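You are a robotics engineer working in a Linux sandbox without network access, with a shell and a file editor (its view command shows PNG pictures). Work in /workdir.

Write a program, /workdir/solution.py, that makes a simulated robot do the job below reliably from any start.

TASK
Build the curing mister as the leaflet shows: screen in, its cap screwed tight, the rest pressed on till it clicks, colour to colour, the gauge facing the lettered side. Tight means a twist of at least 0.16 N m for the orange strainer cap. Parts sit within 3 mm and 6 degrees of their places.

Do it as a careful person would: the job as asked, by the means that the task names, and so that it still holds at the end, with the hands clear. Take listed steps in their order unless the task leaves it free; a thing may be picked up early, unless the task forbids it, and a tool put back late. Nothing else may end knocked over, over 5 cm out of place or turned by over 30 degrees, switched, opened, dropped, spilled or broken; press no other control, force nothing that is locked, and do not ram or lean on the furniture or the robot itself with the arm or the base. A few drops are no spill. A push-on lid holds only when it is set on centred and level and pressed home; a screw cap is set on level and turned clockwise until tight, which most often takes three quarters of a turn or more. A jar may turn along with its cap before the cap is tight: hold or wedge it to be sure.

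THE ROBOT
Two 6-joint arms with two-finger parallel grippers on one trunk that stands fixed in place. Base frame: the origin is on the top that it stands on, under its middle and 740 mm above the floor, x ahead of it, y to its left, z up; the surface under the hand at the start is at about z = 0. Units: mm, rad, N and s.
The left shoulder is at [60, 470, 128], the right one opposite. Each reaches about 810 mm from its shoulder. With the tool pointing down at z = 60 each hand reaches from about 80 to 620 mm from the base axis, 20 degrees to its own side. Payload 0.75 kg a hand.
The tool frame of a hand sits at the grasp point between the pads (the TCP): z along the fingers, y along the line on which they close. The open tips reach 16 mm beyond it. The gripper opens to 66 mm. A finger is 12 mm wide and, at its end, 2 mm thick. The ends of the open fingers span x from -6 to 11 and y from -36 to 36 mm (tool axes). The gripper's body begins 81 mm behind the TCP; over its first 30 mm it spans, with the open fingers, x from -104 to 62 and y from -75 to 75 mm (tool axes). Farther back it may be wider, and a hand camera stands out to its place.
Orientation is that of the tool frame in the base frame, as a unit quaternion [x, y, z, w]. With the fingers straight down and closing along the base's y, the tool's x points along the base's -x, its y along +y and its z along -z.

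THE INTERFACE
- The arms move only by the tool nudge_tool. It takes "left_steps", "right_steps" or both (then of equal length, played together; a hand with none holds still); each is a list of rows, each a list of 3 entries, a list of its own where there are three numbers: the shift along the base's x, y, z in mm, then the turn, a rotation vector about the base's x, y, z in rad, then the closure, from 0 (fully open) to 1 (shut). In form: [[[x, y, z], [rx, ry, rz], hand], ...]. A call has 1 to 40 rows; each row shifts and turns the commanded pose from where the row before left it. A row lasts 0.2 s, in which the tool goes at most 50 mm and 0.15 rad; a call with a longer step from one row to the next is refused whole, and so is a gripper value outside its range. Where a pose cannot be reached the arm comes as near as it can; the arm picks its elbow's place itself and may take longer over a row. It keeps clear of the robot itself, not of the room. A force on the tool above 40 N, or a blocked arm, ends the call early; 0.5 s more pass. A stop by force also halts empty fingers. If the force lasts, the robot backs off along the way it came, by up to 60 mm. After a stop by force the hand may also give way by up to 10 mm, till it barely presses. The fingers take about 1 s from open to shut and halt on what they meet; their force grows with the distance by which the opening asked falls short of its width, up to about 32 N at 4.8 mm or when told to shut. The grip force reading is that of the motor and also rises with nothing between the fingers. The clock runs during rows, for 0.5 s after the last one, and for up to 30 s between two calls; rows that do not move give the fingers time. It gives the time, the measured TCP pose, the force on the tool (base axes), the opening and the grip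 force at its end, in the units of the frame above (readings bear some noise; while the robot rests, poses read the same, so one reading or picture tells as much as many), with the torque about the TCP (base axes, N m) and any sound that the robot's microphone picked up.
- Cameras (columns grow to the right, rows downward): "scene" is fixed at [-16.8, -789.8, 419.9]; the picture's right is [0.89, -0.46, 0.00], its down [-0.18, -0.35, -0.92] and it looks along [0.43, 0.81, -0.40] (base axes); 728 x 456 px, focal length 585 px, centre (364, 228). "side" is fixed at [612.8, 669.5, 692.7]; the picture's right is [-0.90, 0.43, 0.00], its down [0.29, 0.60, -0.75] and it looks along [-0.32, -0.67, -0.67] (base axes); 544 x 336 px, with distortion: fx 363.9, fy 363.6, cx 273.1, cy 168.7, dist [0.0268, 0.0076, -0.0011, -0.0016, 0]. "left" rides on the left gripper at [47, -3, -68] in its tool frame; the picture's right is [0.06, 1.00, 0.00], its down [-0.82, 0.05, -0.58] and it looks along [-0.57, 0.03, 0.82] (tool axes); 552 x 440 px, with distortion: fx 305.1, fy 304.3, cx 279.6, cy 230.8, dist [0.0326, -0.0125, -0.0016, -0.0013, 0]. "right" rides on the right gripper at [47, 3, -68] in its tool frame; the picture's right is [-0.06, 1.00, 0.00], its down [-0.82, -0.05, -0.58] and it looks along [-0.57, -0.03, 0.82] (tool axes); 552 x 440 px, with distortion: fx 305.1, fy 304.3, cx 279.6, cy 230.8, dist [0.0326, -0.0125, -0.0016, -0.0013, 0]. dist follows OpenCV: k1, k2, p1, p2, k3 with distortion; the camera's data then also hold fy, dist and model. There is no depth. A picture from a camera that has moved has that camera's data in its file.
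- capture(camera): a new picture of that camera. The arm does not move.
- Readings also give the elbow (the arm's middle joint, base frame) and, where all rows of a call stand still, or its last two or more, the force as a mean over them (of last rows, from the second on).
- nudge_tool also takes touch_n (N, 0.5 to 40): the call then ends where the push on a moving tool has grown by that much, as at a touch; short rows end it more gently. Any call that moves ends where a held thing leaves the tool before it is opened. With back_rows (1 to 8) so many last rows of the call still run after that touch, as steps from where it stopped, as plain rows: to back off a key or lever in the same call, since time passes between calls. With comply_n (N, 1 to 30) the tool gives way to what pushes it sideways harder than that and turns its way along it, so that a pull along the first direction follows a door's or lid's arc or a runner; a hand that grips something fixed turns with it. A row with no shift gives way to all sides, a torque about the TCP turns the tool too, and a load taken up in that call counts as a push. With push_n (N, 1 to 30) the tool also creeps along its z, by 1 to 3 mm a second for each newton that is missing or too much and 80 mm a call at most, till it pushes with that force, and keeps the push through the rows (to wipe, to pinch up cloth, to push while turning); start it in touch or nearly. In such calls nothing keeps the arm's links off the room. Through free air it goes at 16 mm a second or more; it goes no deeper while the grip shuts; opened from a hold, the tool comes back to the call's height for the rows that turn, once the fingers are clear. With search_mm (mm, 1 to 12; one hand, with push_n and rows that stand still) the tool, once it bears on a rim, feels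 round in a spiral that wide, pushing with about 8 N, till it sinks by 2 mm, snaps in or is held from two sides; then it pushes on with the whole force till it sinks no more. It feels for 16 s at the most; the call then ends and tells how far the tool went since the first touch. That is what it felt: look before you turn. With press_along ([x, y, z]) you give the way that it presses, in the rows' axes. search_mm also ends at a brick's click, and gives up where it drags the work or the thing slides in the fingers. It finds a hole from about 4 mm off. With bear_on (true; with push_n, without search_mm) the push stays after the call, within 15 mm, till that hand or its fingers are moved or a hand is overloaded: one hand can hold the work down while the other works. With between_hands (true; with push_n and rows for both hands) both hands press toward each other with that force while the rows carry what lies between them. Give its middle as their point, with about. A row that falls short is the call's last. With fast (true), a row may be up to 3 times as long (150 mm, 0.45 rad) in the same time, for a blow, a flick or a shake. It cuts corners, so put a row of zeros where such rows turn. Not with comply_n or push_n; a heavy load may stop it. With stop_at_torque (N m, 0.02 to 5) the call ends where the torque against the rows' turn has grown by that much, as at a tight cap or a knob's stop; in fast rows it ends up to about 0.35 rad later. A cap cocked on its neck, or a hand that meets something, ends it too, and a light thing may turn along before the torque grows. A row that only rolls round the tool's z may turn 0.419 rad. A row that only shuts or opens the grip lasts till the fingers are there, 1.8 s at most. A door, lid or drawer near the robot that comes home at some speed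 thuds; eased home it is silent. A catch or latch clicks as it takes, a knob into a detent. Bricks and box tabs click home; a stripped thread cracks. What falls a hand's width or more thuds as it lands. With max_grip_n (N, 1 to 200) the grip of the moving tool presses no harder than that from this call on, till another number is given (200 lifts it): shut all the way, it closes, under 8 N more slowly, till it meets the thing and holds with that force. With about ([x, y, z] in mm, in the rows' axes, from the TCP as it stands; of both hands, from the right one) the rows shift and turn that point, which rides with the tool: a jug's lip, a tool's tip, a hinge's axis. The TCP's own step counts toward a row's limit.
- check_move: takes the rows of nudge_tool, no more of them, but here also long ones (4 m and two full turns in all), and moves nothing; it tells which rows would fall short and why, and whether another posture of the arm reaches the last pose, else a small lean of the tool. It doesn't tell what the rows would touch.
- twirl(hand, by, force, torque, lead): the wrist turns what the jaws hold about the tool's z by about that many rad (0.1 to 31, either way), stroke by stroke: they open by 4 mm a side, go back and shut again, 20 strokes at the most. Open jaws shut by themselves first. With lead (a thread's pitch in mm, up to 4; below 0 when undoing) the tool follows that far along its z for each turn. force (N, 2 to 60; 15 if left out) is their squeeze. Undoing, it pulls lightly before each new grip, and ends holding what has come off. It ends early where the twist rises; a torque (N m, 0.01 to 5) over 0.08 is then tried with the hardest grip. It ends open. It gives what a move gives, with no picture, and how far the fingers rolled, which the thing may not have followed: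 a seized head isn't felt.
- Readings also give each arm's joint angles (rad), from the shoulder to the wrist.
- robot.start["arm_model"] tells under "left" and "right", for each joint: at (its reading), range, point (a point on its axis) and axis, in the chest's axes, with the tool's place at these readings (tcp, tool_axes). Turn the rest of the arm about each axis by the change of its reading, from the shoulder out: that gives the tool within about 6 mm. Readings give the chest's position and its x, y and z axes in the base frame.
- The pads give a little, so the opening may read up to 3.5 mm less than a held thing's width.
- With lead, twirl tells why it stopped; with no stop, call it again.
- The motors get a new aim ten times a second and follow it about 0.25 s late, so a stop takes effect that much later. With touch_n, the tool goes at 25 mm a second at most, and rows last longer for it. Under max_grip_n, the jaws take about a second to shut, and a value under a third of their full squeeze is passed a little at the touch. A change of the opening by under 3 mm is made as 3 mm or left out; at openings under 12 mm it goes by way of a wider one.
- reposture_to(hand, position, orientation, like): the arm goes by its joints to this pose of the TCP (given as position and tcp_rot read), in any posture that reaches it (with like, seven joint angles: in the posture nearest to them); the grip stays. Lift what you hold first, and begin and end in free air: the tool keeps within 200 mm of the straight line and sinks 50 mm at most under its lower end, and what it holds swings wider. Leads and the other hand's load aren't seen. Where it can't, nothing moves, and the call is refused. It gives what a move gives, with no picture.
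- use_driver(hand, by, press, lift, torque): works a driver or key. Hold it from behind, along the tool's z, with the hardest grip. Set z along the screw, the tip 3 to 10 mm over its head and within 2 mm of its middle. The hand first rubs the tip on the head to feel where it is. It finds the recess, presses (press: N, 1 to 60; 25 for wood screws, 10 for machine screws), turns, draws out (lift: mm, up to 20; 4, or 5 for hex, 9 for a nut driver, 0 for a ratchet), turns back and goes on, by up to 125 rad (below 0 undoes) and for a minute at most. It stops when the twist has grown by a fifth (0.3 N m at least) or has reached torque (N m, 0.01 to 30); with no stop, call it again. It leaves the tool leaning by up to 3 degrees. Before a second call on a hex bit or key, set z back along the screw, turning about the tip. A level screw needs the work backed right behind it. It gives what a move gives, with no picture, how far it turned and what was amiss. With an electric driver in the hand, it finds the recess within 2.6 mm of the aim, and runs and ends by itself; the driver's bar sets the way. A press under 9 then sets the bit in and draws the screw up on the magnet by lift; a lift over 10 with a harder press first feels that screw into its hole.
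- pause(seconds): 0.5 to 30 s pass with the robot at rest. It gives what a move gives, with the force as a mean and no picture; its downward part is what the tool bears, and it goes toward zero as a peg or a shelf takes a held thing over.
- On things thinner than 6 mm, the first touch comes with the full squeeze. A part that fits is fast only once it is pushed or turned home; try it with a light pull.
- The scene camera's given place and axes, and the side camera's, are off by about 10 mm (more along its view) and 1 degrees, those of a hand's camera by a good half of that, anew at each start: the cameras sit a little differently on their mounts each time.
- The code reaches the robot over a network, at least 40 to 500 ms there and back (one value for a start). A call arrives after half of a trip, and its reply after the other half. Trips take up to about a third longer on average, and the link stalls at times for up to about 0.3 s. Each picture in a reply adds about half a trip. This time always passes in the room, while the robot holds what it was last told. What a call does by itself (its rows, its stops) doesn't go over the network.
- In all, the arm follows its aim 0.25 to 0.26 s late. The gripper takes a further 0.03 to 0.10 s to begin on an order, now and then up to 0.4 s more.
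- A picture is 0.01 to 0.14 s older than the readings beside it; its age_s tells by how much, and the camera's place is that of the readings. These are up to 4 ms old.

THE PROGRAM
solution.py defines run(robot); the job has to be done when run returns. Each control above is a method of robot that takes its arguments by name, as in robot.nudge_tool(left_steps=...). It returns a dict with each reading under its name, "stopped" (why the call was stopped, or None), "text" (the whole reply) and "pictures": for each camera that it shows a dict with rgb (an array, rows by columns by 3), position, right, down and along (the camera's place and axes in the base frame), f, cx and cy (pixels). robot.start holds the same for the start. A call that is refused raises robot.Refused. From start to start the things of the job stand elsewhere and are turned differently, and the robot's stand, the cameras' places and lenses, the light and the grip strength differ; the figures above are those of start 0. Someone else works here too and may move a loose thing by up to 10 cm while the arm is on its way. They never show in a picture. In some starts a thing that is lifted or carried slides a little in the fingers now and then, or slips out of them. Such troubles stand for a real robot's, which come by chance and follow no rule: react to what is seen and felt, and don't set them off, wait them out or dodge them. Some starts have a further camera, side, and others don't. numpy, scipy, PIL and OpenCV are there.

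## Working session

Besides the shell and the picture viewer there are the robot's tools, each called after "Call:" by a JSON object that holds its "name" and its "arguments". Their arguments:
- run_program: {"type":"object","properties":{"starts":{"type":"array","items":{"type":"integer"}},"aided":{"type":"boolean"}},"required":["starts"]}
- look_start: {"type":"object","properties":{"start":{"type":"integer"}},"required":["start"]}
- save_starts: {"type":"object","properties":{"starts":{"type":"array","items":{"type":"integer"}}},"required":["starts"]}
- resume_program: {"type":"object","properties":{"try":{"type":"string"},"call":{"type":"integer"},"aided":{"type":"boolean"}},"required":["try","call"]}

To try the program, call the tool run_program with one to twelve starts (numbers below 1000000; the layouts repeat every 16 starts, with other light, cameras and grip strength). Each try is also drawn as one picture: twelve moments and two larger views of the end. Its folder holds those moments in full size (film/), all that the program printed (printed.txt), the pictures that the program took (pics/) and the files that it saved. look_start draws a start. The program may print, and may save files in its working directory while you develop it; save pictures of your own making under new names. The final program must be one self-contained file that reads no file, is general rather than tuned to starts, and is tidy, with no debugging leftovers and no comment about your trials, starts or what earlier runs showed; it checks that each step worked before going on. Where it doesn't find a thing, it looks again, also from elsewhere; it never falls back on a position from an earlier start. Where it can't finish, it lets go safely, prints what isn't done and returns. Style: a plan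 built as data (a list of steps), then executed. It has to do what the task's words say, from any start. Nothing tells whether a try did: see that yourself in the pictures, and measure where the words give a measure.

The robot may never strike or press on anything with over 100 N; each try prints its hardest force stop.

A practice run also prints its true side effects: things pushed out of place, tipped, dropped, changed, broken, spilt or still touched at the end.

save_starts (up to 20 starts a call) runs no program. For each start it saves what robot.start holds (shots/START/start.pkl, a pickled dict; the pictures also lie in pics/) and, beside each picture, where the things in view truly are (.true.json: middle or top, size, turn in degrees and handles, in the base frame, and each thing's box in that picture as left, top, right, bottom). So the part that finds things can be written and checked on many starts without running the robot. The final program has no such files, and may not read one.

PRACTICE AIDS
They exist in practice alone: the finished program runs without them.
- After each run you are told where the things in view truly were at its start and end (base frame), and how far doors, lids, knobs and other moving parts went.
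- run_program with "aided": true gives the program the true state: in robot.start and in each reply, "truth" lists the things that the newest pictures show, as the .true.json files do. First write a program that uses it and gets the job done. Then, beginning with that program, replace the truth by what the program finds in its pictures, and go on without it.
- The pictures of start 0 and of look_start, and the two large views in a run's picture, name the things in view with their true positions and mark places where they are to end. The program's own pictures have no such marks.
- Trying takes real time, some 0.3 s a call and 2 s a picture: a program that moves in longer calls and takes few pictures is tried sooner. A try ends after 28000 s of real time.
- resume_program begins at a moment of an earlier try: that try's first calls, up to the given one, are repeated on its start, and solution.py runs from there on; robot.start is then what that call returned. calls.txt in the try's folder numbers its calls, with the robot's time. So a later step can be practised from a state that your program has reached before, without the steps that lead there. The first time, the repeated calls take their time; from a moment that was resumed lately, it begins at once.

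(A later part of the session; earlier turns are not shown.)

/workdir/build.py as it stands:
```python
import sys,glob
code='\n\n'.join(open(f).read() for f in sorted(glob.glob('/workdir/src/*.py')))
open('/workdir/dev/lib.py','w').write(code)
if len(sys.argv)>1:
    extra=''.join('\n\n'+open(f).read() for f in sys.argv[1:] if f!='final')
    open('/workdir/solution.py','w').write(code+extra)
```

```bash
cd /workdir; cat src/70_* src/90_*
```

```text
# ---------------------------------------------------------------- getting about and looking

class Watcher:
    """Moves the arms through the room, one at a time, and keeps the room's model up to date."""

    def __init__(self, robot):
        self.calibration = Calibration()
        self.room = Room(self.calibration)
        self.arms = [Arm(robot, hand, self.calibration) for hand in SIDES]
        self.planner = Planner(self.room, self.arms)
        self.active, self.block_in_doubt = None, False
        self.rejected, self.last_seen, self.surveys_for = [], {}, []

    @staticmethod
    def rest_joints(arm):
        return arm.joints_for(shift(270, -440 * arm.side, 290) @ turn(Y, np.pi))

    def park(self):
        if self.active:
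            self.travel(self.active, self.rest_joints(self.active))
            self.active = None

    def use(self, arm):
        if arm is not self.active:
            self.park()
            self.active = arm

    def travel(self, arm, joints, width=None):
        """Goes to the joint readings by a clear way, after parking the other arm; the fingers may open on the way."""
        self.use(arm)
        arm.take_aim()
        if width is not None and width < arm.width:
            arm.set_width(width)
        path = self.planner.path(arm, joints, arm.width)
        if not arm.follow(path):
            arm.straight(shift(z=30) @ arm.tool)
            raise Setback("the arm was stopped on its way")
        if width is not None and width > arm.width + 3:
            arm.set_width(width)

    def nearest_arm(self, point):
        return min(self.arms, key=lambda arm: norm(point - shoulder(arm.side)) - 60 * (arm is self.active))

    def look_at(self, arm, point, distance, elevation, earlier=(), but=None):
        self.use(arm)
        self.travel(arm, self.planner.viewpoint(arm, point, distance, elevation, earlier, but), None if arm.held else OPEN_WIDTH)
        return arm.look()

    def get_ready(self):
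        """Parks the arms and finds out how the cameras sit on the hands."""
        for arm in self.arms:
            arm.follow([self.rest_joints(arm)], free=False)
        for arm in self.arms:
            arm.take_aim()
            for angle in np.array([0, 50, -50, 100]) * DEG:
                arm.follow([self.rest_joints(arm) + [0, 0, 0, 0, 0, angle]])
                views, widths = [], []
                for width in (28, OPEN_WIDTH):
                    arm.set_width(width)
                    views.append(arm.look())
                    widths.append(arm.width)
                mount = fit_mount(views, widths, arm.given_mount)
                if mount is not None:
                    arm.mount = mount
                    break
            else:
                raise Setback("the fingers do not show in the pictures")

    def others_than_block(self, arm, view):
        held = [(arm.held.shape, view.tool @ arm.grasp)] if arm.held else []
        return held + [(part.shape, part.pose) for part in self.room.loose() if self.room.beyond_block(part.middle()) < 80]

    def take_in(self, arm, view, fit):
        """Calibrates on a fit of the block, if it is a good one; a very good one may overrule what was known."""
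        good = fit.support > 0.5 and fit.count > 14 and self.calibration.observe(arm.hand, view.reading, view.tool, fit)
        if not good and fit.support > 0.65 and fit.count > 100 and abs(fit.pose[2, 3] - BLOCK_TOP) < 12:
            self.calibration.loosen_all()
            good = self.calibration.observe(arm.hand, view.reading, view.tool, fit)
        arm.place_view(view)
        return good

    def block_in_place(self, arm, view, extra=()):
        fit = fit_edges(self.room.assembly, self.room.block, [view], stiffness((8, 8, 8, 3, 3, 3)),
                        self.others_than_block(arm, view) + list(extra), (12, 8, 5, 3, 2, 2))
        return self.take_in(arm, view, fit)

    def find_block(self, arm, count, anew=True):
        """Looks at the block from several sides. anew: it may be anywhere; else only this arm's calibration is in doubt."""
        room, views, good = self.room, [], 0
        middle = room.block[:3, 3] if room.block[2, 3] else np.array([380, 40, BLOCK_TOP])
        for attempt in range(count + 5):
            target = room.block[:3, 3] if good else middle + RANDOM.normal(size=3) * [20, 40, 0] * min(attempt, 3)
            views.append(self.look_at(arm, target, 230 if good else 330, 52 if good else 62, views))
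            if good and self.block_in_place(arm, views[-1]):
                good += 1
            else:
                fit = search_block(room.assembly, views[-1], self.others_than_block(arm, views[-1]), room.block)
                if fit.support > 0.62 and fit.count > 150:
                    if anew or attempt > count:
                        self.calibration.restart_block(fit.pose)
                        good = 0
                    good += self.take_in(arm, views[-1], fit)
            if good >= count:
                return views
        raise Setback("the block is not to be seen")

    def sweep(self, arm, places):
        return [self.look_at(arm, np.array([x, 40 - arm.side * y, 15.0]), 270, 62) for x, y in places]

    def note(self, found):
        for part, (_, pose) in found.items():
            part.pose, part.confirmed = pose, False

    def admits(self, part, points, centre=None, radius=np.inf):
        """Where a part may be: in the work area, near the centre, and not where a close look has ruled it out."""
        allowed = self.room.in_work_area(points) & (norm(points[:, :2] - (0 if centre is None else centre[:2])) < radius)
        for other, place in self.rejected:
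            allowed &= (other is not part) | (norm(points - place) > 15)
        return allowed

    def survey(self):
        """Calibrates both arms on the block, then finds the board and all loose parts."""
        room, views = self.room, []
        for arm in self.arms:
            views += self.find_block(arm, 4 if room.board is None else 2, anew=not views)[:2]
            views += self.sweep(arm, ((470, 210), (500, 400), (320, 430), (170, 330), (300, 260), (170, 130)))
        for view in views:
            self.arms[view.hand == "right"].place_view(view)
        if room.board is None:
            room.board = search_board(views, room.block, room.assembly).pose
        for on_block in (False, True):
            missing = [part for part in room.parts.values() if not (part.fitted or part.held) and (part.pose is None or not on_block)]
            for part in missing:
                part.pose = None
            self.note(locate(room, missing, views, self.admits, on_block, 4 if len(missing) < 4 else 1))
        self.rejected = [(part, place) for part, place in self.rejected if part.pose is not None]

    def search_near(self, part, centre):
        """Looks for a part that has moved or fallen."""
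        arm, views = self.nearest_arm(centre), []
        for _ in range(2):
            views.append(self.look_at(arm, centre * [1, 1, 0] + [0, 0, 15], 270, 65, views))
        for on_block in (False, True):
            if part.pose is None:
                self.note(locate(self.room, [part], views, lambda part, points: self.admits(part, points, centre, 220), on_block, 3))

    def inspect(self, part):
        """Makes sure from close by what the part is and how it rests."""
        room, centre, views = self.room, part.middle(), []
        arm = self.nearest_arm(centre)
        for elevation in (55, 42, 70):
            if len(views) < 2:
                with suppress(Setback):
                    views.append(self.look_at(arm, centre, 125 + 0.6 * part.length, elevation, views, part))
        rivals = [other for other in room.parts.values() if not (other.fitted or other.confirmed or other is part)
                  and (other.pose is None or set(other.colours) & set(part.colours) and norm(other.middle() - centre) > 70)]
        part.pose = None
        found = locate(room, [part] + rivals, views, lambda other, points: norm(points - centre) < (60 if other is part else 20),
                       room.beyond_block(centre) < 30) if views else {}
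        found = {other: match for other, match in found.items() if match[0] > (0.45 if other is part else 0.6)}
        self.note(found)
        for other in found:
            other.confirmed = True
        if part not in found:
            self.rejected.append((part, centre))
            self.last_seen[part] = centre

    def find(self, part):
        """Sees to it that the part's pose is known for sure."""
        surveys = self.surveys_for.count(part)
        for _ in range(8):
            if part.pose is not None and part.confirmed:
                return
            if part.pose is not None:
                self.inspect(part)
            elif part in self.last_seen:
                self.search_near(part, self.last_seen.pop(part))
            elif self.surveys_for.count(part) <= min(surveys, 3):
                self.surveys_for.append(part)
                self.survey()
        if part.pose is None or not part.confirmed:
            raise Setback("it is not to be found")
# ---------------------------------------------------------------- the plan

@dataclass(frozen=True)
class Step:
    action: str
    part: str = None
    after: str = None


ROUNDS = 4
RISERS = ("green", "yellow", "red")
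PREPARATION = [Step("get_ready"), Step("survey")]
PLAN = [[Step("drop_in", "screen")],
        [Step("screw_on", "strainer cap", after="screen")],
        [Step("press_on", colour + " riser") for colour in RISERS],
        [Step("press_on", colour + " nozzle", after=colour + " riser") for colour in RISERS],
        [Step("press_on", "gauge")],
        [Step("press_on", colour + " knob") for colour in RISERS],
        [Step("press_on", "hose tail"), Step("press_on", "drain cap")]]


def attempt(builder, step):
    """Tries a step once; returns what went wrong, or None."""
    parts = builder.room.parts
    if step.after and not parts[step.after].fitted:
        return f"the {step.after} has to come first"
    try:
        getattr(builder, step.action)(*[parts[step.part]] if step.part else [])
    except Exception as trouble:
        for _ in range(3):
            with suppress(Exception):
                builder.recover()
                break
        return str(trouble) or repr(trouble)


def work_off(builder, steps):
    """Tries the steps in turn, those that fail a few times over; returns what went wrong with those that are left."""
    troubles = dict.fromkeys(steps)
    for _ in range(ROUNDS):
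        troubles = {step: trouble for step in troubles if (trouble := attempt(builder, step))}
    return troubles


def run(robot):
    builder, troubles = Builder(robot), {}
    for step in PREPARATION:
        troubles = troubles or work_off(builder, [step])
    if troubles:
        troubles |= {step: "not begun" for stage in PLAN for step in stage}
    else:
        left_over = [step for stage in PLAN for step in work_off(builder, stage)]
        troubles = work_off(builder, left_over)
    troubles |= work_off(builder, [Step("finish")])
    for step, trouble in troubles.items():
        print(f"not done: {step.part or step.action}: {trouble}")
```

```bash
cd /workdir; cat src/80_*
```

```text
# ---------------------------------------------------------------- handling the parts

GRIP_FORCE, GENTLE_GRIP_FORCE = 200, 12
# With this grip the pads slip on the cap at about twice the twist asked for, so the thread cannot strip.
TURNING_GRIP_FORCE = 10
THREAD_LENGTH, THREAD_PITCH, CAP_ROOM = 6.0, 2.0, 23.0
CAP_HEIGHTS = (0, THREAD_LENGTH, 2 * THREAD_LENGTH)
PUSHES, HARDEST_PUSH = (4, 9, 14, 18, 22, 26, 30), 29.0
GRIP_PLAY, LEDGE_PLAY = 1.25, 6.0
# Where a socket is tried, one after the other: ahead and to the side of where the spigot is seen.
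TRIED_OFFSETS = ((0, 0), (-1.6, 0), (-0.8, 1.6), (-0.8, -1.6), (1.6, 0), (-3.2, 0), (1, 2), (1, -2))


class Builder(Watcher):
    """The steps of the job; each checks its result and raises a Setback where it is not right."""

    def pick(self, part, leg):
        arm, part.pose = leg.arm, part.pose @ leg.spin
        planned = part.pose @ leg.grip
        self.travel(arm, arm.joints_for(planned @ shift(z=-BACK_OFF)), self.planner.opening(arm, part, planned, leg.radius))
        view = arm.look()
        merit, pose = judge(self.room, part, part.pose, [view], [view.cells], (18, 12, 8, 5, 3, 2))
        part.confirmed = False
        if merit < 0.45:
            raise Setback("it is not where it was")
        part.pose, pads = pose, apply(pose @ leg.grip, PAD)
        target = shift(*pads) @ turn(Z, between(planned, pose @ leg.grip)[5]) @ frame(planned[:3, :3], 0) @ shift(*-PAD)
        if self.planner.grip_costs(arm, part, target[None], leg.radius, LIFT, lenient=True)[0] >= NEVER:
            raise Setback("the grip is blocked")
        arm.straight(target @ shift(z=-18))
        arm.settle(target @ shift(z=-18), apply(target, PAD - [0, 0, 18]), 1.5, 3.0, tries=3)
        arm.straight(shift(z=1.0) @ target, 5.0)
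        arm.settle(target, pads, 1.2, 1.3, tries=4, free=False)
        if norm(apply(arm.tool, PAD) - pads) > 5:
            self.let_go(arm, part, leg.radius)
            raise Setback("the hand does not get there")
        arm.set_width(0, max_grip_n=GENTLE_GRIP_FORCE if part.reversible else GRIP_FORCE)
        if not -4.5 < arm.width - 2 * leg.radius < 2:
            self.let_go(arm, part, max(leg.radius, arm.width / 2))
            raise Setback("the fingers did not close on it")
        arm.held, arm.radius, arm.grasp = part, leg.radius, inv(arm.tool) @ pose
        arm.grasp[1, 3] -= apply(inv(arm.tool), pads)[1]
        part.held, part.pose = True, None
        if leg.spot is not None or not self.room.on_spigot(part, pose):
            arm.straight(shift(z=LIFT) @ arm.tool, 6.0)
        self.look_in_hand(arm)

    def look_in_hand(self, arm):
        """Measures how the part sits in the fingers, and returns the picture."""
        part, view = arm.held, arm.look()
        if arm.width < 2 * arm.radius - 6:
            self.forget_held(arm)
            raise Setback("it slipped out of the fingers")
        fit = find_in_hand(part, arm.grasp, view, [(self.room.assembly, self.room.block)])
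        if fit.support > 0.4 and fit.count > 20:
            arm.grasp = inv(view.tool) @ fit.pose
        else:
            raise Setback("it does not sit in the fingers as it should")
        return view

    def forget_held(self, arm):
        """Notes that the part has left the hand, somewhere near it."""
        part, arm.held = arm.held, None
        part.held = part.confirmed = False
        self.last_seen[part] = part.middle(arm.tool @ arm.grasp)
        if norm(self.last_seen[part] - part.middle(self.room.seat(part))) < 30:
            part.pose = self.room.seat(part)

    def open_fingers(self, arm, part, radius):
        arm.relax()
        arm.set_width(self.planner.opening(arm, part, arm.tool, radius), max_grip_n=GRIP_FORCE)
        if arm.held:
            self.forget_held(arm)

    def let_go(self, arm, part, radius):
        self.open_fingers(arm, part, radius)
        arm.straight(shift(z=3) @ arm.tool @ shift(z=-BACK_OFF), 6.0)

    def set_down(self, arm, spot, measure=True):
        """Puts the held part on the table, to take it again in another way."""
        part = arm.held
        spot = self.planner.best_spin(arm, arm.radius, spot, LIFT)
        self.travel(arm, arm.joints_for(shift(z=LIFT) @ spot @ inv(arm.grasp)))
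        if measure:
            self.look_in_hand(arm)
        target = spot @ inv(arm.grasp)
        arm.straight(shift(z=6) @ target)
        arm.settle(shift(z=4) @ target, spot[:3, 3] + [0, 0, 4], 4.0, 2.5, tries=2)
        for depth in (3, 6, 9):
            arm.straight(shift(z=-depth) @ target, 2.0, free=False)
            if arm.tool[2, 3] - target[2, 3] > 2.5 - depth and arm.tool[2, 3] - target[2, 3] < 1.5:
                break
        rest = arm.tool @ arm.grasp
        self.let_go(arm, part, arm.radius)
        view = arm.look()
        merit, part.pose = judge(self.room, part, frame(spot[:3, :3], [*rest[:2, 3], spot[2, 3]]), [view], [view.cells], (14, 9, 5, 3, 2))
        part.confirmed = merit > 0.55

    def sight(self, arm):
        """Measures the held part and the block in one picture."""
        self.calibration.loosen_block()
        if not self.block_in_place(arm, self.look_in_hand(arm)):
            self.block_in_doubt = True
            raise Setback("the block is not where it was")

    def over_seat(self, arm):
        """The held part's origin in the frame of its seat."""
        return (inv(self.room.seat(arm.held)) @ arm.tool @ arm.grasp)[:3, 3]

    def lower_onto(self, arm, is_in=lambda arm: True):
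        """Brings the held part over its spigot or well and feels it a few millimetres in, till the given check agrees."""
        part, room = arm.held, self.room
        spin = inv(room.seat(part)) @ self.planner.best_spin(arm, arm.radius, room.seat(part), part.entry + LIFT)

        def aim(height, offset=(0, 0)):
            place = room.seat(part) @ shift(z=part.entry + height) @ spin
            tool = place @ inv(arm.grasp)
            ahead = unit(np.cross(tool[:3, 1], [0, 0, 1]))
            aside = shift(*ahead * np.sign(ahead @ tool[:3, 2]) * offset[0] + tool[:3, 1] * offset[1])
            return aside @ tool, (aside @ place)[:3, 3]

        def sight():
            self.sight(arm)
            if self.planner.grip_costs(arm, part, aim(3 - part.entry)[0][None], arm.radius, part.entry, lenient=True)[0] >= NEVER:
                raise Setback("it has shifted in the fingers")

        self.travel(arm, arm.joints_for(aim(LIFT)[0]))
        sight()
        if part.bore > 10:
            arm.settle(*aim(LIFT - 5), 2.0, 3.0)
        for offset in TRIED_OFFSETS:
            arm.straight(aim(7)[0], 6.0)
            sight()
            arm.settle(*aim(4, offset), 0.6, 1.8)
            for radius, force in ((1.8, 4), (3.2, 5)):
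                arm.wiggle_to(*aim(-2.5, offset), radius, force)
                if self.over_seat(arm)[2] < part.entry - 3:
                    if is_in(arm):
                        return
                    break
        raise Setback("it does not go in")

    def slides_in(self, arm):
        """Lowers the held part on into its well; whether it is then seen upright and well inside."""
        arm.straight(shift(z=-self.over_seat(arm)[2]) @ arm.tool, 2.0, free=False)
        self.sight(arm)
        return self.over_seat(arm)[2] < arm.held.entry / 2 and tilt_of(arm.tool @ arm.grasp) < 12 * DEG

    @staticmethod
    def bear_down(arm, point, depth, play):
        """Presses straight down on a point that is to sink by about the depth, harder and harder; True once it has clicked.

        Gives up where the point strays by more than the play, since then something slides.
        """
        sunk, in_tool = arm.joints_for(shift(z=-depth) @ arm.tool), apply(inv(arm.tool), point)
        for force in PUSHES:
            went = apply(arm.tool, in_tool) - point
            if arm.clicked or max(norm(went[:2]), -went[2] - depth) > play:
                break
            if not arm.follow([sunk + arm.wind_up(point, force)], free=False) or arm.push > HARDEST_PUSH:
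                break
        return arm.clicked

    def press_home(self, arm):
        """Presses the held part onto its spigot; False if it only slid in the fingers and is not on it."""
        part = arm.held
        if not self.bear_down(arm, (arm.tool @ arm.grasp)[:3, 3], self.over_seat(arm)[2], GRIP_PLAY):
            arm.relax()
            self.sight(arm)
            if self.over_seat(arm)[2] > part.entry - 2.5:
                return False
            self.press_on_ledge(arm, part)
        return True

    def press_on_ledge(self, arm, part):
        """For a part that slides in the fingers: lets go of it, shuts the fingers over its ledge and presses on that."""
        self.open_fingers(arm, part, arm.radius)
        ledge = apply(self.room.seat(part), np.array([0, 0, part.ledge]))
        tips = apply(arm.tool, np.array([[x, 0, FINGER_TIP] for x in (-2.5, 7.4)]))
        target = shift(*(ledge - apply(arm.tool, PAD))[:2], ledge[2] + 5 - tips[:, 2].min()) @ arm.tool
        arm.straight(target, 4.0)
        arm.settle(target, ledge + [0, 0, 5], 1.0, 1.5, tries=4)
        arm.set_width(0)
        self.bear_down(arm, ledge, 5 + arm.tool[2, 3] - target[2, 3], LEDGE_PLAY)

    def fit_on_seat(self, arm, part, view, heights=(0,)):
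        """The part's step from its seat as the picture shows it, or None if it does not show there."""
        room = self.room
        self.calibration.loosen_block()
        if not self.block_in_place(arm, view, [(part.shape, room.seat(part))]):
            return None
        seat, prior = room.seat(part), stiffness((1, 1, 4, 2, 2, 0.5 if part.round else 10))
        fit = max((fit_edges(part.shape, seat @ shift(z=height), [view], prior, [(room.assembly, room.block)], (9, 6, 4, 3, 2))
                   for height in heights), key=lambda fit: fit.support)
        return between(seat, fit.pose) if fit.support > 0.45 and fit.count > 15 else None

    def sits_right(self, arm, part, heights=(0,)):
        """Whether the part is seen on its seat, from where the hand is or from one of two other sides."""
        views = [arm.look()]
        while True:
            miss = self.fit_on_seat(arm, part, views[-1], heights)
            if miss is not None and norm(miss[:3] - [0, 0, np.clip(miss[2], 0, max(heights))]) < 3 and norm(miss[3:]) < 6 * DEG:
                return True
            if len(views) == 3:
                return False
            views.append(self.look_at(arm, part.middle(self.room.seat(part)), 140 + 0.6 * part.length, 40, views, part))

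    def still_on(self, part, heights=(0,)):
        """Whether the part was put on in an earlier attempt and is there; if it is not, it counts as loose again."""
        if part.fitted:
            self.room.set_fitted(part, False)
            part.pose, part.confirmed, there = self.room.seat(part), False, True
            try:
                arm = self.nearest_arm(part.middle())
                self.look_at(arm, part.middle(), 140 + 0.6 * part.length, 50, but=part)
                there = self.sits_right(arm, part, heights)
            finally:
                if there:
                    self.room.set_fitted(part, True)
        return part.fitted

    def take(self, part, aside=False):
        """Picks the part up, and sets it down again unless that grip serves at its seat. Returns the leg, or None."""
        self.find(part)
        leg = self.planner.route(part, aside)
        if leg:
            posture = leg.arm.joints_for(part.pose @ leg.spin @ leg.grip)
            leg.arm.failed_postures.append(posture)
            self.pick(part, leg)
            leg.arm.failed_postures.pop()
            if leg.spot is not None:
                self.set_down(leg.arm, leg.spot)
        return leg

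    def make_room(self, part):
        """Moves the nearest loose part that can be moved away from the part or its seat."""
        places = np.array([part.middle(), self.room.seat(part)[:3, 3]])
        gaps = {other: norm(other.middle() - places).min() - other.length / 2 for other in self.room.loose(part)}
        for other in sorted(gaps, key=gaps.get):
            if gaps[other] < 130 and self.take(other, aside=True):
                return
        raise Setback("no grip leads to the seat")

    def bring_to_block(self, part):
        """Fetches the part, by way of the table where one grip does not do, and returns the arm that holds it."""
        for _ in range(6):
            leg = self.take(part)
            if leg is None:
                self.make_room(part)
            elif leg.spot is None:
                return leg.arm
        raise Setback("no grip leads to the seat")

    def release_on_seat(self, arm, part):
        """Lets go of the part and says whether it then sits right."""
        part.pose = self.room.seat(part)
        self.let_go(arm, part, arm.radius)
        return self.sits_right(arm, part)

    def press_on(self, part):
        if self.still_on(part):
            return
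        arm = self.bring_to_block(part)
        arm.heard = ""
        if not self.room.on_spigot(part, arm.tool @ arm.grasp):
            self.lower_onto(arm)
        if not self.press_home(arm):
            raise Setback("it does not go in")
        try:
            if not self.release_on_seat(arm, part):
                raise Setback("it is not seen on its seat")
        finally:
            if arm.clicked:
                self.room.set_fitted(part, True)
        if not part.fitted:
            raise Setback("it does not click")

    def drop_in(self, part):
        arm = self.bring_to_block(part)
        self.lower_onto(arm, self.slides_in)
        if not self.release_on_seat(arm, part):
            raise Setback("it is not seen in the well")
        self.room.set_fitted(part, True)

    def screw_on(self, part):
        if not self.still_on(part, CAP_HEIGHTS):
            arm = self.bring_to_block(part)
            self.lower_onto(arm)
            self.let_go(arm, part, arm.radius)
        self.room.set_fitted(part, False)
        part.pose = self.room.seat(part) @ shift(z=THREAD_LENGTH)
        try:
            self.tighten(part)
        finally:
            self.room.set_fitted(part, True)

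    def tighten(self, part):
        """Turns the cap stroke by stroke, till it is down and has twice in a row resisted."""
        arm, tools = self.planner.stroke(part)
        twists, height, resisted = [], THREAD_LENGTH, 0
        for _ in range(int(8 * 72 / len(tools))):
            height = self.grip_cap(arm, part, tools[0], height)
            twists.append(self.turn_cap(arm, part, tools, height, twists))
            resisted = resisted + 1 if np.isnan(twists[-1][-1]) else 0
            self.let_go(arm, part, CAP_ROOM)
            if resisted >= 2 and height < THREAD_LENGTH / 2:
                return
            if resisted >= 4:
                break
        raise Setback("it does not screw down")

    def grip_cap(self, arm, part, tool, height):
        """Takes the cap with a grip that can slip, and returns how high it is over its seat."""
        target = self.room.seat(part) @ shift(z=height) @ tool
        self.travel(arm, arm.joints_for(target @ shift(z=-BACK_OFF)), self.planner.opening(arm, part, target, CAP_ROOM))
        miss = self.fit_on_seat(arm, part, arm.look(), CAP_HEIGHTS)
        if miss is None:
            self.block_in_doubt = True
            raise Setback("it is not seen on the well")
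        part.pose = self.room.seat(part) @ shift(z=miss[2])
        target = part.pose @ tool
        arm.straight(target)
        arm.settle(target, apply(target, PAD), 1.0, 1.5, tries=4)
        arm.set_width(0, max_grip_n=TURNING_GRIP_FORCE)
        return miss[2]

    def turn_cap(self, arm, part, tools, height, earlier):
        """One stroke. Returns the twist after each step, and NaN from where it has risen above that of earlier strokes."""
        tools = part.pose @ tools
        pads, width = apply(tools[0], PAD), arm.width
        tools = shift(*(apply(arm.tool, PAD) - pads)) @ tools
        steps = tools[1:len(tools) - (len(tools) - 1) % 3].reshape(-1, 3, 4, 4)
        twists, rises = np.full(len(steps) + 1, np.nan), [0]
        for index, step in enumerate(steps):
            went = arm.follow(list(arm.joints_for(step) + arm.wind_up(pads, 3 * (height > THREAD_LENGTH - THREAD_PITCH))), free=False)
            usual = [stroke[index] for stroke in earlier if not np.isnan(stroke[index])]
            twists[index] = arm.twist(pads)
            rises.append(twists[index] - np.median(usual or twists[:index + 1]))
            if not went or rises[-1] > 0.22 or min(rises[-2:]) > 0.12 or arm.width < width - 2:
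                twists[max(index - 1, 0):] = np.nan
                return twists
        twists[-1] = 0
        return twists

    def put_aside(self, arm):
        """Puts the held part down wherever its grip allows."""
        part, options = arm.held, []
        for stack, cost in self.planner.placements(part):
            poses = stack.reshape(-1, 4, 4)
            options += zip(self.planner.grip_costs(arm, part, poses @ inv(arm.grasp), arm.radius, LIFT) + cost, poses)
        cost, pose = min(options, key=lambda option: option[0])
        if cost < NEVER:
            self.set_down(arm, pose, measure=False)
        else:
            pose = arm.tool @ arm.grasp
            spot = min(self.planner.free_spots(part), key=lambda spot: norm(spot - shoulder(arm.side)))
            pose = shift(*(spot - part.middle(pose))) @ pose
            pose = shift(z=-self.room.gap(part, pose)) @ pose
            self.travel(arm, arm.joints_for(shift(z=LIFT) @ pose @ inv(arm.grasp)))
            arm.straight(shift(z=2) @ pose @ inv(arm.grasp), free=False)
            self.let_go(arm, part, arm.radius)

    def finish(self):
        """Empties the hands, if need be where they are, and takes them out of the way."""
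        for arm in self.arms:
            if arm.held:
                self.use(arm)
                self.let_go(arm, arm.held, arm.radius)
        self.park()

    def recover(self):
        """After a setback: gets clear, finds the block again if need be, and empties the hands."""
        arm = self.active
        if arm:
            arm.relax()
            if arm.held and self.planner.clearance(arm, arm.joints[None], arm.width, loaded=True)[0] < 12:
                arm.straight(shift(z=LIFT) @ arm.tool, 4.0, free=False)
        for arm in self.arms:
            if arm.held and arm.width < 2 * arm.radius - 6:
                self.forget_held(arm)
        if self.block_in_doubt:
            self.find_block(min(self.arms, key=lambda arm: (arm.held is not None, arm is not self.active)), 2)
            self.block_in_doubt = False
        for arm in self.arms:
            if arm.held:
                self.put_aside(arm)
```

```bash
cd /workdir; cat dev/spy.py; cat dev/x_ledge.py; cat dev/t_capend.py; cat dev/rec.py; cat dev/t_path.py | head -50
```

```text
import sys,pickle,time,os,traceback,functools
np.set_printoptions(linewidth=220,suppress=True,precision=2)
NAMES={'strainer screen':'screen','orange strainer cap':'strainer cap','pressure gauge':'gauge','blue hose tail':'hose tail','black drain cap':'drain cap'}
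def tname(n): return NAMES.get(n,n.replace(' tap',''))
class G: depth=0; spy=None; b=None; f=open('log.txt','w',buffering=1); rec=open('rec.pkl','wb'); npic=0
def log(*a): print('%4d %5.0f %4.0f'%(G.spy.n,G.spy.last['time'],time.process_time()),' '*G.depth,*a,file=G.f)
def D6(d): return np.r_[d[:3],d[3:]/DEG]
class Spy:
    def __init__(s,robot): s.r=robot; s.start=robot.start; s.Refused=robot.Refused; s.last=robot.start; s.truth={}; s.n=0; s.note(robot.start); G.spy=s
    def note(s,r):
        for t in r.get('truth') or []: s.truth[tname(t['name'])]=t
    def __getattr__(s,n):
        def f(**k):
            try: r=getattr(s.r,n)(**k)
            except s.Refused as e: log('REFUSED',n,e); raise
            s.n+=1; s.note(r)
            if n=='capture': s.pic=r['pictures'][k['camera']]; s.fresh=[tname(t['name']) for t in r.get('truth') or []]
            else:
                s.last=r
                if 'out of reach' in r['text']: log('!! short',[l for l in r['text'].split('\n') if 'out of reach' in l])
                if r['stopped'] or r.get('heard'): log('!! stopped',r['stopped'],'heard',r.get('heard'))
            return r
        return f
def wrap_(owner,name,after=None,before=None,indent=True):
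    old=owner[name] if isinstance(owner,dict) else getattr(owner,name)
    @functools.wraps(old)
    def new(*a,**k):
        if before: log(name,before(*a,**k))
        G.depth+=indent
        try: r=old(*a,**k)
        except Setback as e:
            if not getattr(e,'told',0): e.told=1; log('SETBACK in',name,e)
            raise
        except Exception as e:
            if not getattr(e,'told',0): e.told=1; log('VALUEERROR',traceback.format_exc())
            raise
        finally: G.depth-=indent
        if after:
            m=after(r,*a,**k)
            if m is not None: log(name+'>',m)
        return r
    if isinstance(owner,dict): owner[name]=new
    else: setattr(owner,name,new)
def terr(p,pose):
    t=G.spy.truth.get(p.name)
    if t is None or pose is None: return ''
    return 'err %s tilt %.0f/%.0f'%((p.middle(pose)-t['centre']).round(1),tilt_of(pose)/DEG,t['tilt'])
def lean_of(g): return round(np.arctan2(-g[2,0],-g[2,2])/DEG) if abs(g[1,1])>.5 else round(np.arctan2(norm(g[:2,2]),-g[2,2])/DEG*np.sign(-g[2,0]))
def true_seat(p):
    t=G.spy.truth.get(p.name); b=G.spy.truth.get('mister block')
    if t is None or b is None: return ''
    B=shift(*b['centre'][:2],BLOCK_TOP)@turn(Z,b['yaw']*DEG)
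    return 'TRUE off %s tilt %s yaw %.0f blk %s %s'%((t['centre']-p.middle(B@shift(*p.seat))).round(),t['tilt'],wrap((t['yaw']-b['yaw'])*DEG)/DEG,b['centre'][:2],b['yaw'])
def status(a):
    r=a.reply; return 'F %s T %s w %.1f'%(r[a.hand+'_contact_force'],r[a.hand+'_torque'],a.width)
def on_look(v,a):
    G.npic+=1; v.n=G.npic; b=G.b; R=b.room
    pickle.dump(dict(n=G.npic,call=G.spy.n,hand=a.hand,pic={k:x for k,x in G.spy.pic.items() if k!='rgb'},camera=v.camera,tool=v.tool,reading=v.reading,mount=a.mount,width=a.width,held=a.held and a.held.name,grasp=a.grasp,block=R.block,board=R.board,
      fitted=[p.name for p in R.parts.values() if p.fitted],poses={p.name:p.pose for p in R.loose()},truth={n:G.spy.truth[n] for n in G.spy.fresh},state=R.calibration.state.copy(),guess=R.calibration.block_guess),G.rec); G.rec.flush()
def instrument():
    B=Builder; g=globals()
    wrap_(Arm,'look',on_look,indent=False)
    for n in ('press_on','drop_in','screw_on','inspect','search_near'): wrap_(B,n,before=lambda s,p,*a:p.name,after=(lambda r,s,p,*a:'DONE '+p.name) if n in('press_on','drop_in','screw_on') else None)
    for n in ('get_ready','recover','put_aside','lower_onto','find_block'): wrap_(B,n,before=lambda *a,**k:'')
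    wrap_(B,'survey',before=lambda s:'',after=lambda r,s:'board %s missing %s'%(s.room.board[:2,3],[p.name for p in s.room.parts.values() if p.pose is None and not p.fitted]))
    wrap_(g,'fit_mount',after=lambda r,v,w,m:None if r is not None else 'FAILED')
    wrap_(g,'locate',after=lambda r,room,parts,views,*a:'#%d '%views[-1].n+'; '.join('%s %.2f %s'%(p.name,m,terr(p,P)) for p,(m,P) in r.items()))
    wrap_(B,'take_in',after=lambda r,s,a,v,f:'#%d %s sup %.2f n %d moved %s'%(v.n,r,f.support,f.count,D6(between(s.room.block,f.pose))[[0,1,2,5]].round(1)))
    wrap_(Planner,'route',after=lambda l,s,p,*a:'NO ROUTE' if l is None else '%s lean %d r %.0f cost %.1f spot %s'%(l.arm.hand,lean_of(l.grip),l.radius,l.cost,None if l.spot is None else (l.spot[:3,3].round(),l.spot[:3,2].round(1))))
    wrap_(B,'pick',before=lambda s,p,l:p.name)
    wrap_(B,'set_down',before=lambda s,a,sp,**k:sp[:3,3])
    wrap_(B,'let_go',before=lambda s,a,p,r:status(a))
    wrap_(B,'make_room',before=lambda s,p:p.name); wrap_(B,'press_on_ledge',before=lambda s,a,p:p.name); wrap_(Calibration,'loosen_all',before=lambda s:''); wrap_(B,'finish',before=lambda s:'')
    old=g['judge']
    def judge(room,part,guess,views,masked,reaches=(8,5,3,2)):
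        m,P=old(room,part,guess,views,masked,reaches)
        if len(reaches)>4: log('judge #%d %.2f moved %s %s'%(views[0].n,m,D6(between(guess,P)).round(1),terr(part,P)))
        return m,P
    g['judge']=judge
    wrap_(g,'find_in_hand',after=lambda f,p,gr,v,o:'#%d sup %.2f n %d change %s y %.1f w %.1f %s'%(v.n,f.support,f.count,D6(between(gr,inv(v.tool)@f.pose)).round(1),(inv(v.tool)@f.pose)[1,3],G.b.active.width,terr(p,f.pose)))
    wrap_(Arm,'settle',after=lambda r,a,t,p,*x,**k:'%s %s'%(r,(apply(a.tool,apply(inv(t),p))-p).round(1)))
    wrap_(Arm,'wiggle_to',after=lambda r,a,*x:'over %s entry %.1f %s'%(G.b.over_seat(a).round(1),a.held.entry,status(a)))
    old_f=Arm.follow
    def follow(a,path,free=True,**k):
        q0,a0,w0,ls=a.joints,a.aim.copy(),a.lag.ways.copy(),a.lag.state.copy()
        r=old_f(a,path,free,**k)
        pickle.dump(dict(move=a.hand,call=G.spy.n,q0=q0,a0=a0,w0=w0,lag=ls,goal=np.array(path[-1]),steps=len(path),aim=a.aim,q=a.joints,ways=a.lag.ways,free=free,ok=r,by=sys._getframe(1).f_code.co_name,F=a.reply[a.hand+'_contact_force']),G.rec)
        if getattr(G,'pressing',0): log('push over',G.b.over_seat(a).round(1) if a.held else (a.tool[:3,3]-G.t0[:3,3]).round(1),'tilt',D6(between(G.t0,a.tool))[3:].round(1),status(a))
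        return r
    Arm.follow=follow
    def bp(s,a): G.pressing=1; G.t0=a.tool; return 'lean %.0f q2 %.2f'%(180-tilt_of(a.tool)/DEG,a.joints[2])
    def ap(r,s,a): G.pressing=0; return r
    wrap_(B,'press_home',before=bp,after=ap)
    wrap_(B,'slides_in',after=lambda r,s,a:'%s %s'%(r,s.over_seat(a))); wrap_(B,'still_on',after=lambda r,s,p,*a:r or None)
    wrap_(B,'sits_right',after=lambda r,s,a,p,*x:'%s %s %s'%(r,terr(p,s.room.seat(p)),true_seat(p)))
    wrap_(B,'fit_on_seat',after=lambda r,s,a,p,v,*x:'#%d %s'%(v.n,None if r is None else D6(r).round(1)))
    wrap_(B,'turn_cap',after=lambda r,s,a,p,*x:'%s w %.1f'%((r*100).round(),a.width))
    wrap_(B,'grip_cap',after=lambda r,s,a,p,*x:'h %.1f w %.1f %s'%(r,a.width,true_seat(p)))
    wrap_(Planner,'stroke',after=lambda r,s,p:'%s %d deg lean %d'%(r[0].hand,5*len(r[1]),lean_of(r[1][0])))
    init=B.__init__
    def ini(s,r): G.b=s; init(s,r)
    B.__init__=ini
real_run=run
def run(robot):
    spy=Spy(robot); instrument(); log(os.getcwd())
    if 'choose' in globals(): choose(spy)
    try: real_run(spy)
    except Exception: log(traceback.format_exc()); raise
    log('END')
def layout(spy):
    t=spy.truth['mister block']['centre']
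    L=[(371,174),(356,97),(371,68),(323,78),(376,28),(375,56),(323,22),(342,100),(335,80),(401,55),(432,14),(324,3),(437,69),(360,7),(350,85),(324,-35)]
    return int(norm(np.array(L)-t[:2]).argmin())
def only(*words):
    PLAN[:]=[st for st in ([s for s in stage if any(w in s.part for w in words)] for stage in PLAN) if st]
def choose(spy):
    global GRIP_PLAY
    if layout(spy) % 2: GRIP_PLAY = -1; log('LEDGE FORCED')
from t_path import *
ims=[]
for run,ns in (('022_start53',(49,50,51,52,53,54)),('022_start49',(33,34,35,36,37,38,39,40))):
    R=records(run)
    pose=None
    for n in ns:
        r=R[n]; v=view_of(r); room=room_of(r); p=room.parts['strainer cap']
        nxt=[R[m] for m in range(n,n+4) if 'strainer cap' in R[m]['poses']]
        P=r['tool']@r['grasp'] if r['held'] else R[ns[2]]['poses']['strainer cap']
        seen=inv(v.camera)@P
        print(run,n,'facing %.2f'%(unit(seen[:3,3])@seen[:3,2]),'shows %.3f %.3f'%(socket_shows(p,P,[v]),socket_shows(p,turned_over(p,P),[v])),P[:3,2].round(2),r['truth'].get('strainer cap',{}).get('yaw'))
        ims.append(crop(v,p.middle(P),90,1.3))
sheet(ims,5)
from off import *
def records(run):
    out={}
    with open(f'/workdir/runs/{run}/rec.pkl','rb') as f:
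        while 1:
            try: r=pickle.load(f)
            except EOFError: break
            if 'n' in r: r['run']=run; out[r['n']]=r
    return out
def view_of(r):
    fs=sorted((f for f in glob.glob(f"/workdir/runs/{r['run']}/pics/*.*g") if '/000_' not in f),key=lambda f:int(f.split('/')[-1].split('_')[0]))[r['n']-1:]; assert r['hand'] in fs[0]
    v=View(dict(r['pic'],rgb=cv2.imread(fs[0])[...,::-1].copy())); v.camera,v.tool,v.reading,v.hand,v.n=r['camera'],r['tool'],r['reading'],r['hand'],r['n']
    v.blockers=finger_scene(inv(r['mount']),r['width']); v.mount=r['mount']; return v
def room_of(r):
    cal=Calibration(); cal.state=r['state'].copy(); cal.block_guess=r['guess']; room=Room(cal); room.board=r['board']
    for n in r['fitted']: room.set_fitted(room.parts[n],True)
    for n,p in r['poses'].items(): room.parts[n].pose=p
    if r['held']: room.parts[r['held']].held=True
    return room
def replace(views,room):
    for v in views: v.tool=room.calibration.true_tool(v.hand,v.reading); v.camera=v.tool@v.mount
def crop(v,point,half=60,scale=2,scene=()):
    im=overlay(v,list(scene),scale) if scene else cv2.resize(v.rgb[...,::-1].clip(0,255).astype(np.uint8),None,fx=scale,fy=scale,interpolation=cv2.INTER_CUBIC)
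    u=(v.pixels(apply(inv(v.camera),np.array(point,float)))*scale).astype(int); h=int(half*scale)
    im=cv2.copyMakeBorder(im,3*h,3*h,3*h,3*h,cv2.BORDER_CONSTANT); u=np.clip(u,-h,np.array(im.shape[1::-1])-5*h)+3*h
    return label(im[u[1]-h:u[1]+h,u[0]-h:u[0]+h],'#%d'%v.n)
def evid(v,mats):
    return (np.dstack([EVIDENCE[v.cells,MATERIALS.index(m)] for m in mats][::-1])*127+128).astype(np.uint8)
import sys,re; sys.path.insert(0,'/workdir/dev')
from rec import *
def allrec(run):
    with open(f'/workdir/runs/{run}/rec.pkl','rb') as f:
        while 1:
            try: yield pickle.load(f)
            except EOFError: break
class FakeArm(Arm):
    def __init__(s,hand,cal): s.failed_postures=[]; s.hand,s.side,s.calibration,s.held,s.grasp,s.radius,s.w=hand,SIDES[hand],cal,None,None,None,66.; s.q=Watcher.rest_joints(s)
    joints=property(lambda s:s.q); width=property(lambda s:s.w); reading=property(lambda s:forward(s.side,s.q))
def state_at(run,call):
    last=None; q={}; mount={}; after=None
    for r in allrec(run):
        if r['call']>call:
            if 'n' in r: after=r; break
            continue
        if 'n' in r: last=r; mount[r['hand']]=r['mount']
        else: q[r['move']]=r['q']
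    room=room_of(last); arms=[FakeArm(h,room.calibration) for h in SIDES]
    if abs(room.board[1,3]-50)>20: room.board=shift(room.board[0,3],50,12)
    for a in arms:
        a.q=q[a.hand]; a.mount=mount[a.hand]
        if last['hand']==a.hand:
            a.w=last['width']
            if last['held']: a.held,a.grasp,a.radius=room.parts[last['held']],last['grasp'],min((g.radius for g in room.parts[last['held']].holds),key=lambda r:abs(2*r-a.w))
    return room,arms,Planner(room,arms),last
def who(pl,a,q,width,loaded):
    room=pl.room; sp=np.vstack(gripper_spheres(width)+((shape_spheres(a.held.shape,a.grasp),) if loaded else ())); e,w,_=links(a.side,q)
    c=np.vstack([apply(a.tool_at(q),sp[:,:3]),np.linspace(e[:3,3],w[:3,3],6)[2:]]); r=np.r_[sp[:,3],[42]*4]; S=np.array(room.floors()+room.things())
    d=distances(S,c)-r[:,None]; i,j=np.unravel_index(d.argmin(),d.shape); M=np.eye(4); M[:3]=S[j,:12].reshape(3,4)
    return '%.0f sph %s at %s vs #%d %s %s'%(d.min(),sp[i].round() if i<len(sp) else 'arm',c[i].round(),j,inv(M)[:3,3].round(),S[j,12:].round())
if __name__=='__main__':
  for run in sorted(r.split('/')[-1] for a in sys.argv[1:] for r in glob.glob('/workdir/runs/'+a+'*')):
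    L=open(f'/workdir/runs/{run}/log.txt').read().split('\n'); part=None
    for l in L:
        m=re.search(r'(?:press_on|drop_in|screw_on) (.*)',l)
        if m and 'SETBACK' not in l: part=m.group(1)
        m=re.search(r'set_down \[(.*)\]',l)
        if m: spot=np.array(m.group(1).split(),float)
        m=re.search(r'SETBACK in (\w+) no clear way',l)
        if not m: continue
        room,arms,pl,last=state_at(run,int(l.split()[0])); p=room.parts[part]; a=arms[last['hand']=='right']; how=m.group(1)
        try:
            if how=='lower_onto':
                spin=inv(room.seat(p))@pl.best_spin(a,a.radius,room.seat(p),p.entry+LIFT); goal=a.joints_for(room.seat(p)@shift(z=p.entry+LIFT)@spin@inv(a.grasp))
            elif how=='pick':
                leg=pl.route(p); a=leg.arm; a.w=opening(leg.radius); goal=a.joints_for(p.pose@leg.grip@shift(z=-BACK_OFF))
            elif how=='set_down': goal=a.joints_for(shift(z=LIFT)@pl.best_spin(a,a.radius,shift(*spot),LIFT)@inv(a.grasp))
            else: goal=pl.viewpoint(a,p.middle(),140,55)
        except Setback as e: print(run,how,part,e); continue
```

```bash
cd /workdir; python3 build.py; cd dev; python3 t_capend.py; ls; cat off.py | head -40
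```

```text
022_start53 49 facing -0.34 shows 0.000 0.000 [ 1.    0.09 -0.02] -86.0
022_start53 50 facing 0.47 shows 0.024 0.000 [ 1.    0.09 -0.02] -86.0
022_start53 51 facing -0.63 shows 0.000 0.041 [ 1.    0.09 -0.02] -86.0
022_start53 52 facing -0.53 shows 0.000 0.000 [ 0.99  0.09 -0.1 ] -85.0
022_start53 53 facing -0.52 shows 0.000 0.000 [0.01 0.01 1.  ] -25.0
022_start53 54 facing -0.50 shows 0.000 0.000 [-0.03  0.    1.  ] -26.0
022_start49 33 facing 0.19 shows 0.000 0.000 [-1.   -0.07  0.01] -86.0
022_start49 34 facing -0.66 shows 0.000 -0.005 [-1.   -0.07  0.01] -86.0
022_start49 35 facing 0.06 shows 0.000 0.000 [-1.   -0.07  0.01] -86.0
022_start49 36 facing 0.00 shows 0.000 0.000 [-1.   -0.07  0.01] -86.0
022_start49 37 facing -0.70 shows 0.000 0.009 [-1.   -0.07  0.01] -86.0
022_start49 38 facing 0.78 shows 0.116 0.000 [-1.   -0.07  0.01] -86.0
022_start49 39 facing -0.94 shows 0.000 0.000 [1.   0.08 0.03] -86.0
022_start49 40 facing -0.93 shows 0.000 0.000 [ 0. -0.  1.] 128.0
base0.py
cal1.py
cal2.py
cal3.py
cal4.py
cal5.py
calf.py
col0.py
col1.py
col2.py
colours.pkl
dbg.py
dims.py
dims2.py
exp1.py
exp2.py
exp3.py
exp4.py
exp5.py
exp6.py
exp7.py
exp8.py
exp9.py
fit6.pkl
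fit6b.pkl
fv.py
geo0.py
gmm.py
grip.py
init6.pkl
lib.py
mounts.pkl
moves.py
off.py
rec.py
refine.py
seated.py
sid.py
sid2.py
sid3.py
sid4.py
sid5.py
spy.py
t_board.py
t_capend.py
t_col.py
t_grip.py
t_ins.py
t_j.py
t_lagrange.py
t_loc.py
t_loc2.py
t_mount.py
t_ortho.py
t_path.py
t_path2.py
t_plan.py
t_plan2.py
t_sane.py
t_sb.py
t_self.py
t_self2.py
t_self3.py
t_show.py
t_well.py
t_yaw.py
x_check.py
x_ledge.py
import sys,pickle,glob,time; sys.path[:0]=['/workdir/dev','/workdir/tools']
from lib import *
np.set_printoptions(linewidth=200,suppress=True,precision=2)
BLOCK=block_shape()
def tcp(r,h): return frame(Rotation.from_quat(r[h+'_tcp_rot']).as_matrix(),r[h+'_position'])
def overlay(v,scene,scale=1,col=(255,0,255)):
    im=cv2.resize(v.rgb[...,::-1].clip(0,255).astype(np.uint8),None,fx=scale,fy=scale,interpolation=cv2.INTER_CUBIC)
    sc=[(s,inv(v.camera)@p) for s,p in scene]
    for k in range(len(sc)):
        P=visible_edges(v,[sc[k]]+sc[:k]+sc[k+1:]+v.blockers)[0]
        for u in v.pixels(apply(sc[k][1],P)): cv2.circle(im,tuple(np.round((u+.5)*scale-.5).astype(int)),int(scale>=3),col,-1)
    return im
def sheet(ims,cols,out='/workdir/view/m.png'):
    ims=list(ims); h=max(i.shape[0] for i in ims); w=max(i.shape[1] for i in ims)
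    M=np.zeros((-(-len(ims)//cols)*h,cols*w,3),np.uint8)
    for k,i in enumerate(ims): M[k//cols*h:k//cols*h+i.shape[0],k%cols*w:k%cols*w+i.shape[1]]=i
    cv2.imwrite(out,M)
def label(im,s): im=np.ascontiguousarray(im); cv2.putText(im,s,(4,14),0,.45,(0,255,255),1,cv2.LINE_AA); return im
def load(run,verbose=True,tags=('survey','block')):
    L=[e for e in pickle.load(open(f'/workdir/runs/{run}/log.pkl','rb')) if e['tag'] in tags]
    V=[View(e['pic']) for e in L]; mount={}; cal=Calibration()
    for h in SIDES:
        k=[i for i,e in enumerate(L) if e['cam']==h]; nom=inv(tcp(L[k[0]]['r'],h))@V[k[0]].reported
        mount[h]=fit_mount([V[i] for i in k[:2]],[L[i]['r'][h+'_width'] for i in k[:2]],nom)
        for i in k: v=V[i]; v.hand=h; v.reading=v.reported@inv(nom); v.blockers=finger_scene(inv(mount[h]),L[i]['r'][h+'_width'])
    def upd():
        for v in V: v.tool=cal.true_tool(v.hand,v.reading); v.camera=v.tool@mount[v.hand]
    upd(); first=True; seen=set()
    for e,v in zip(L,V):
        if e['tag']!='block': continue
        t=time.time()
        f=search_block(BLOCK,v,()) if v.hand not in seen else fit_edges(BLOCK,cal.block,[v],stiffness((15,15,15,4,4,4)),reaches=(12,8,5,3,2,2))
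        if f.support<.6: f=search_block(BLOCK,v,())
        if first: cal.restart_block(f.pose); first=False
        ok=f.support>.6 and cal.observe(v.hand,v.reading,v.tool,f); upd()
        if ok: seen.add(v.hand)
        v.block=inv(v.camera)@cal.block
        if verbose: print('  ',v.hand,'sup %.2f n %d'%(f.support,f.count),ok,'chi %.1f'%getattr(cal,'surprise',-1),'%.2fs'%(time.time()-t))
    return L,V,cal
if __name__=='__main__':
```

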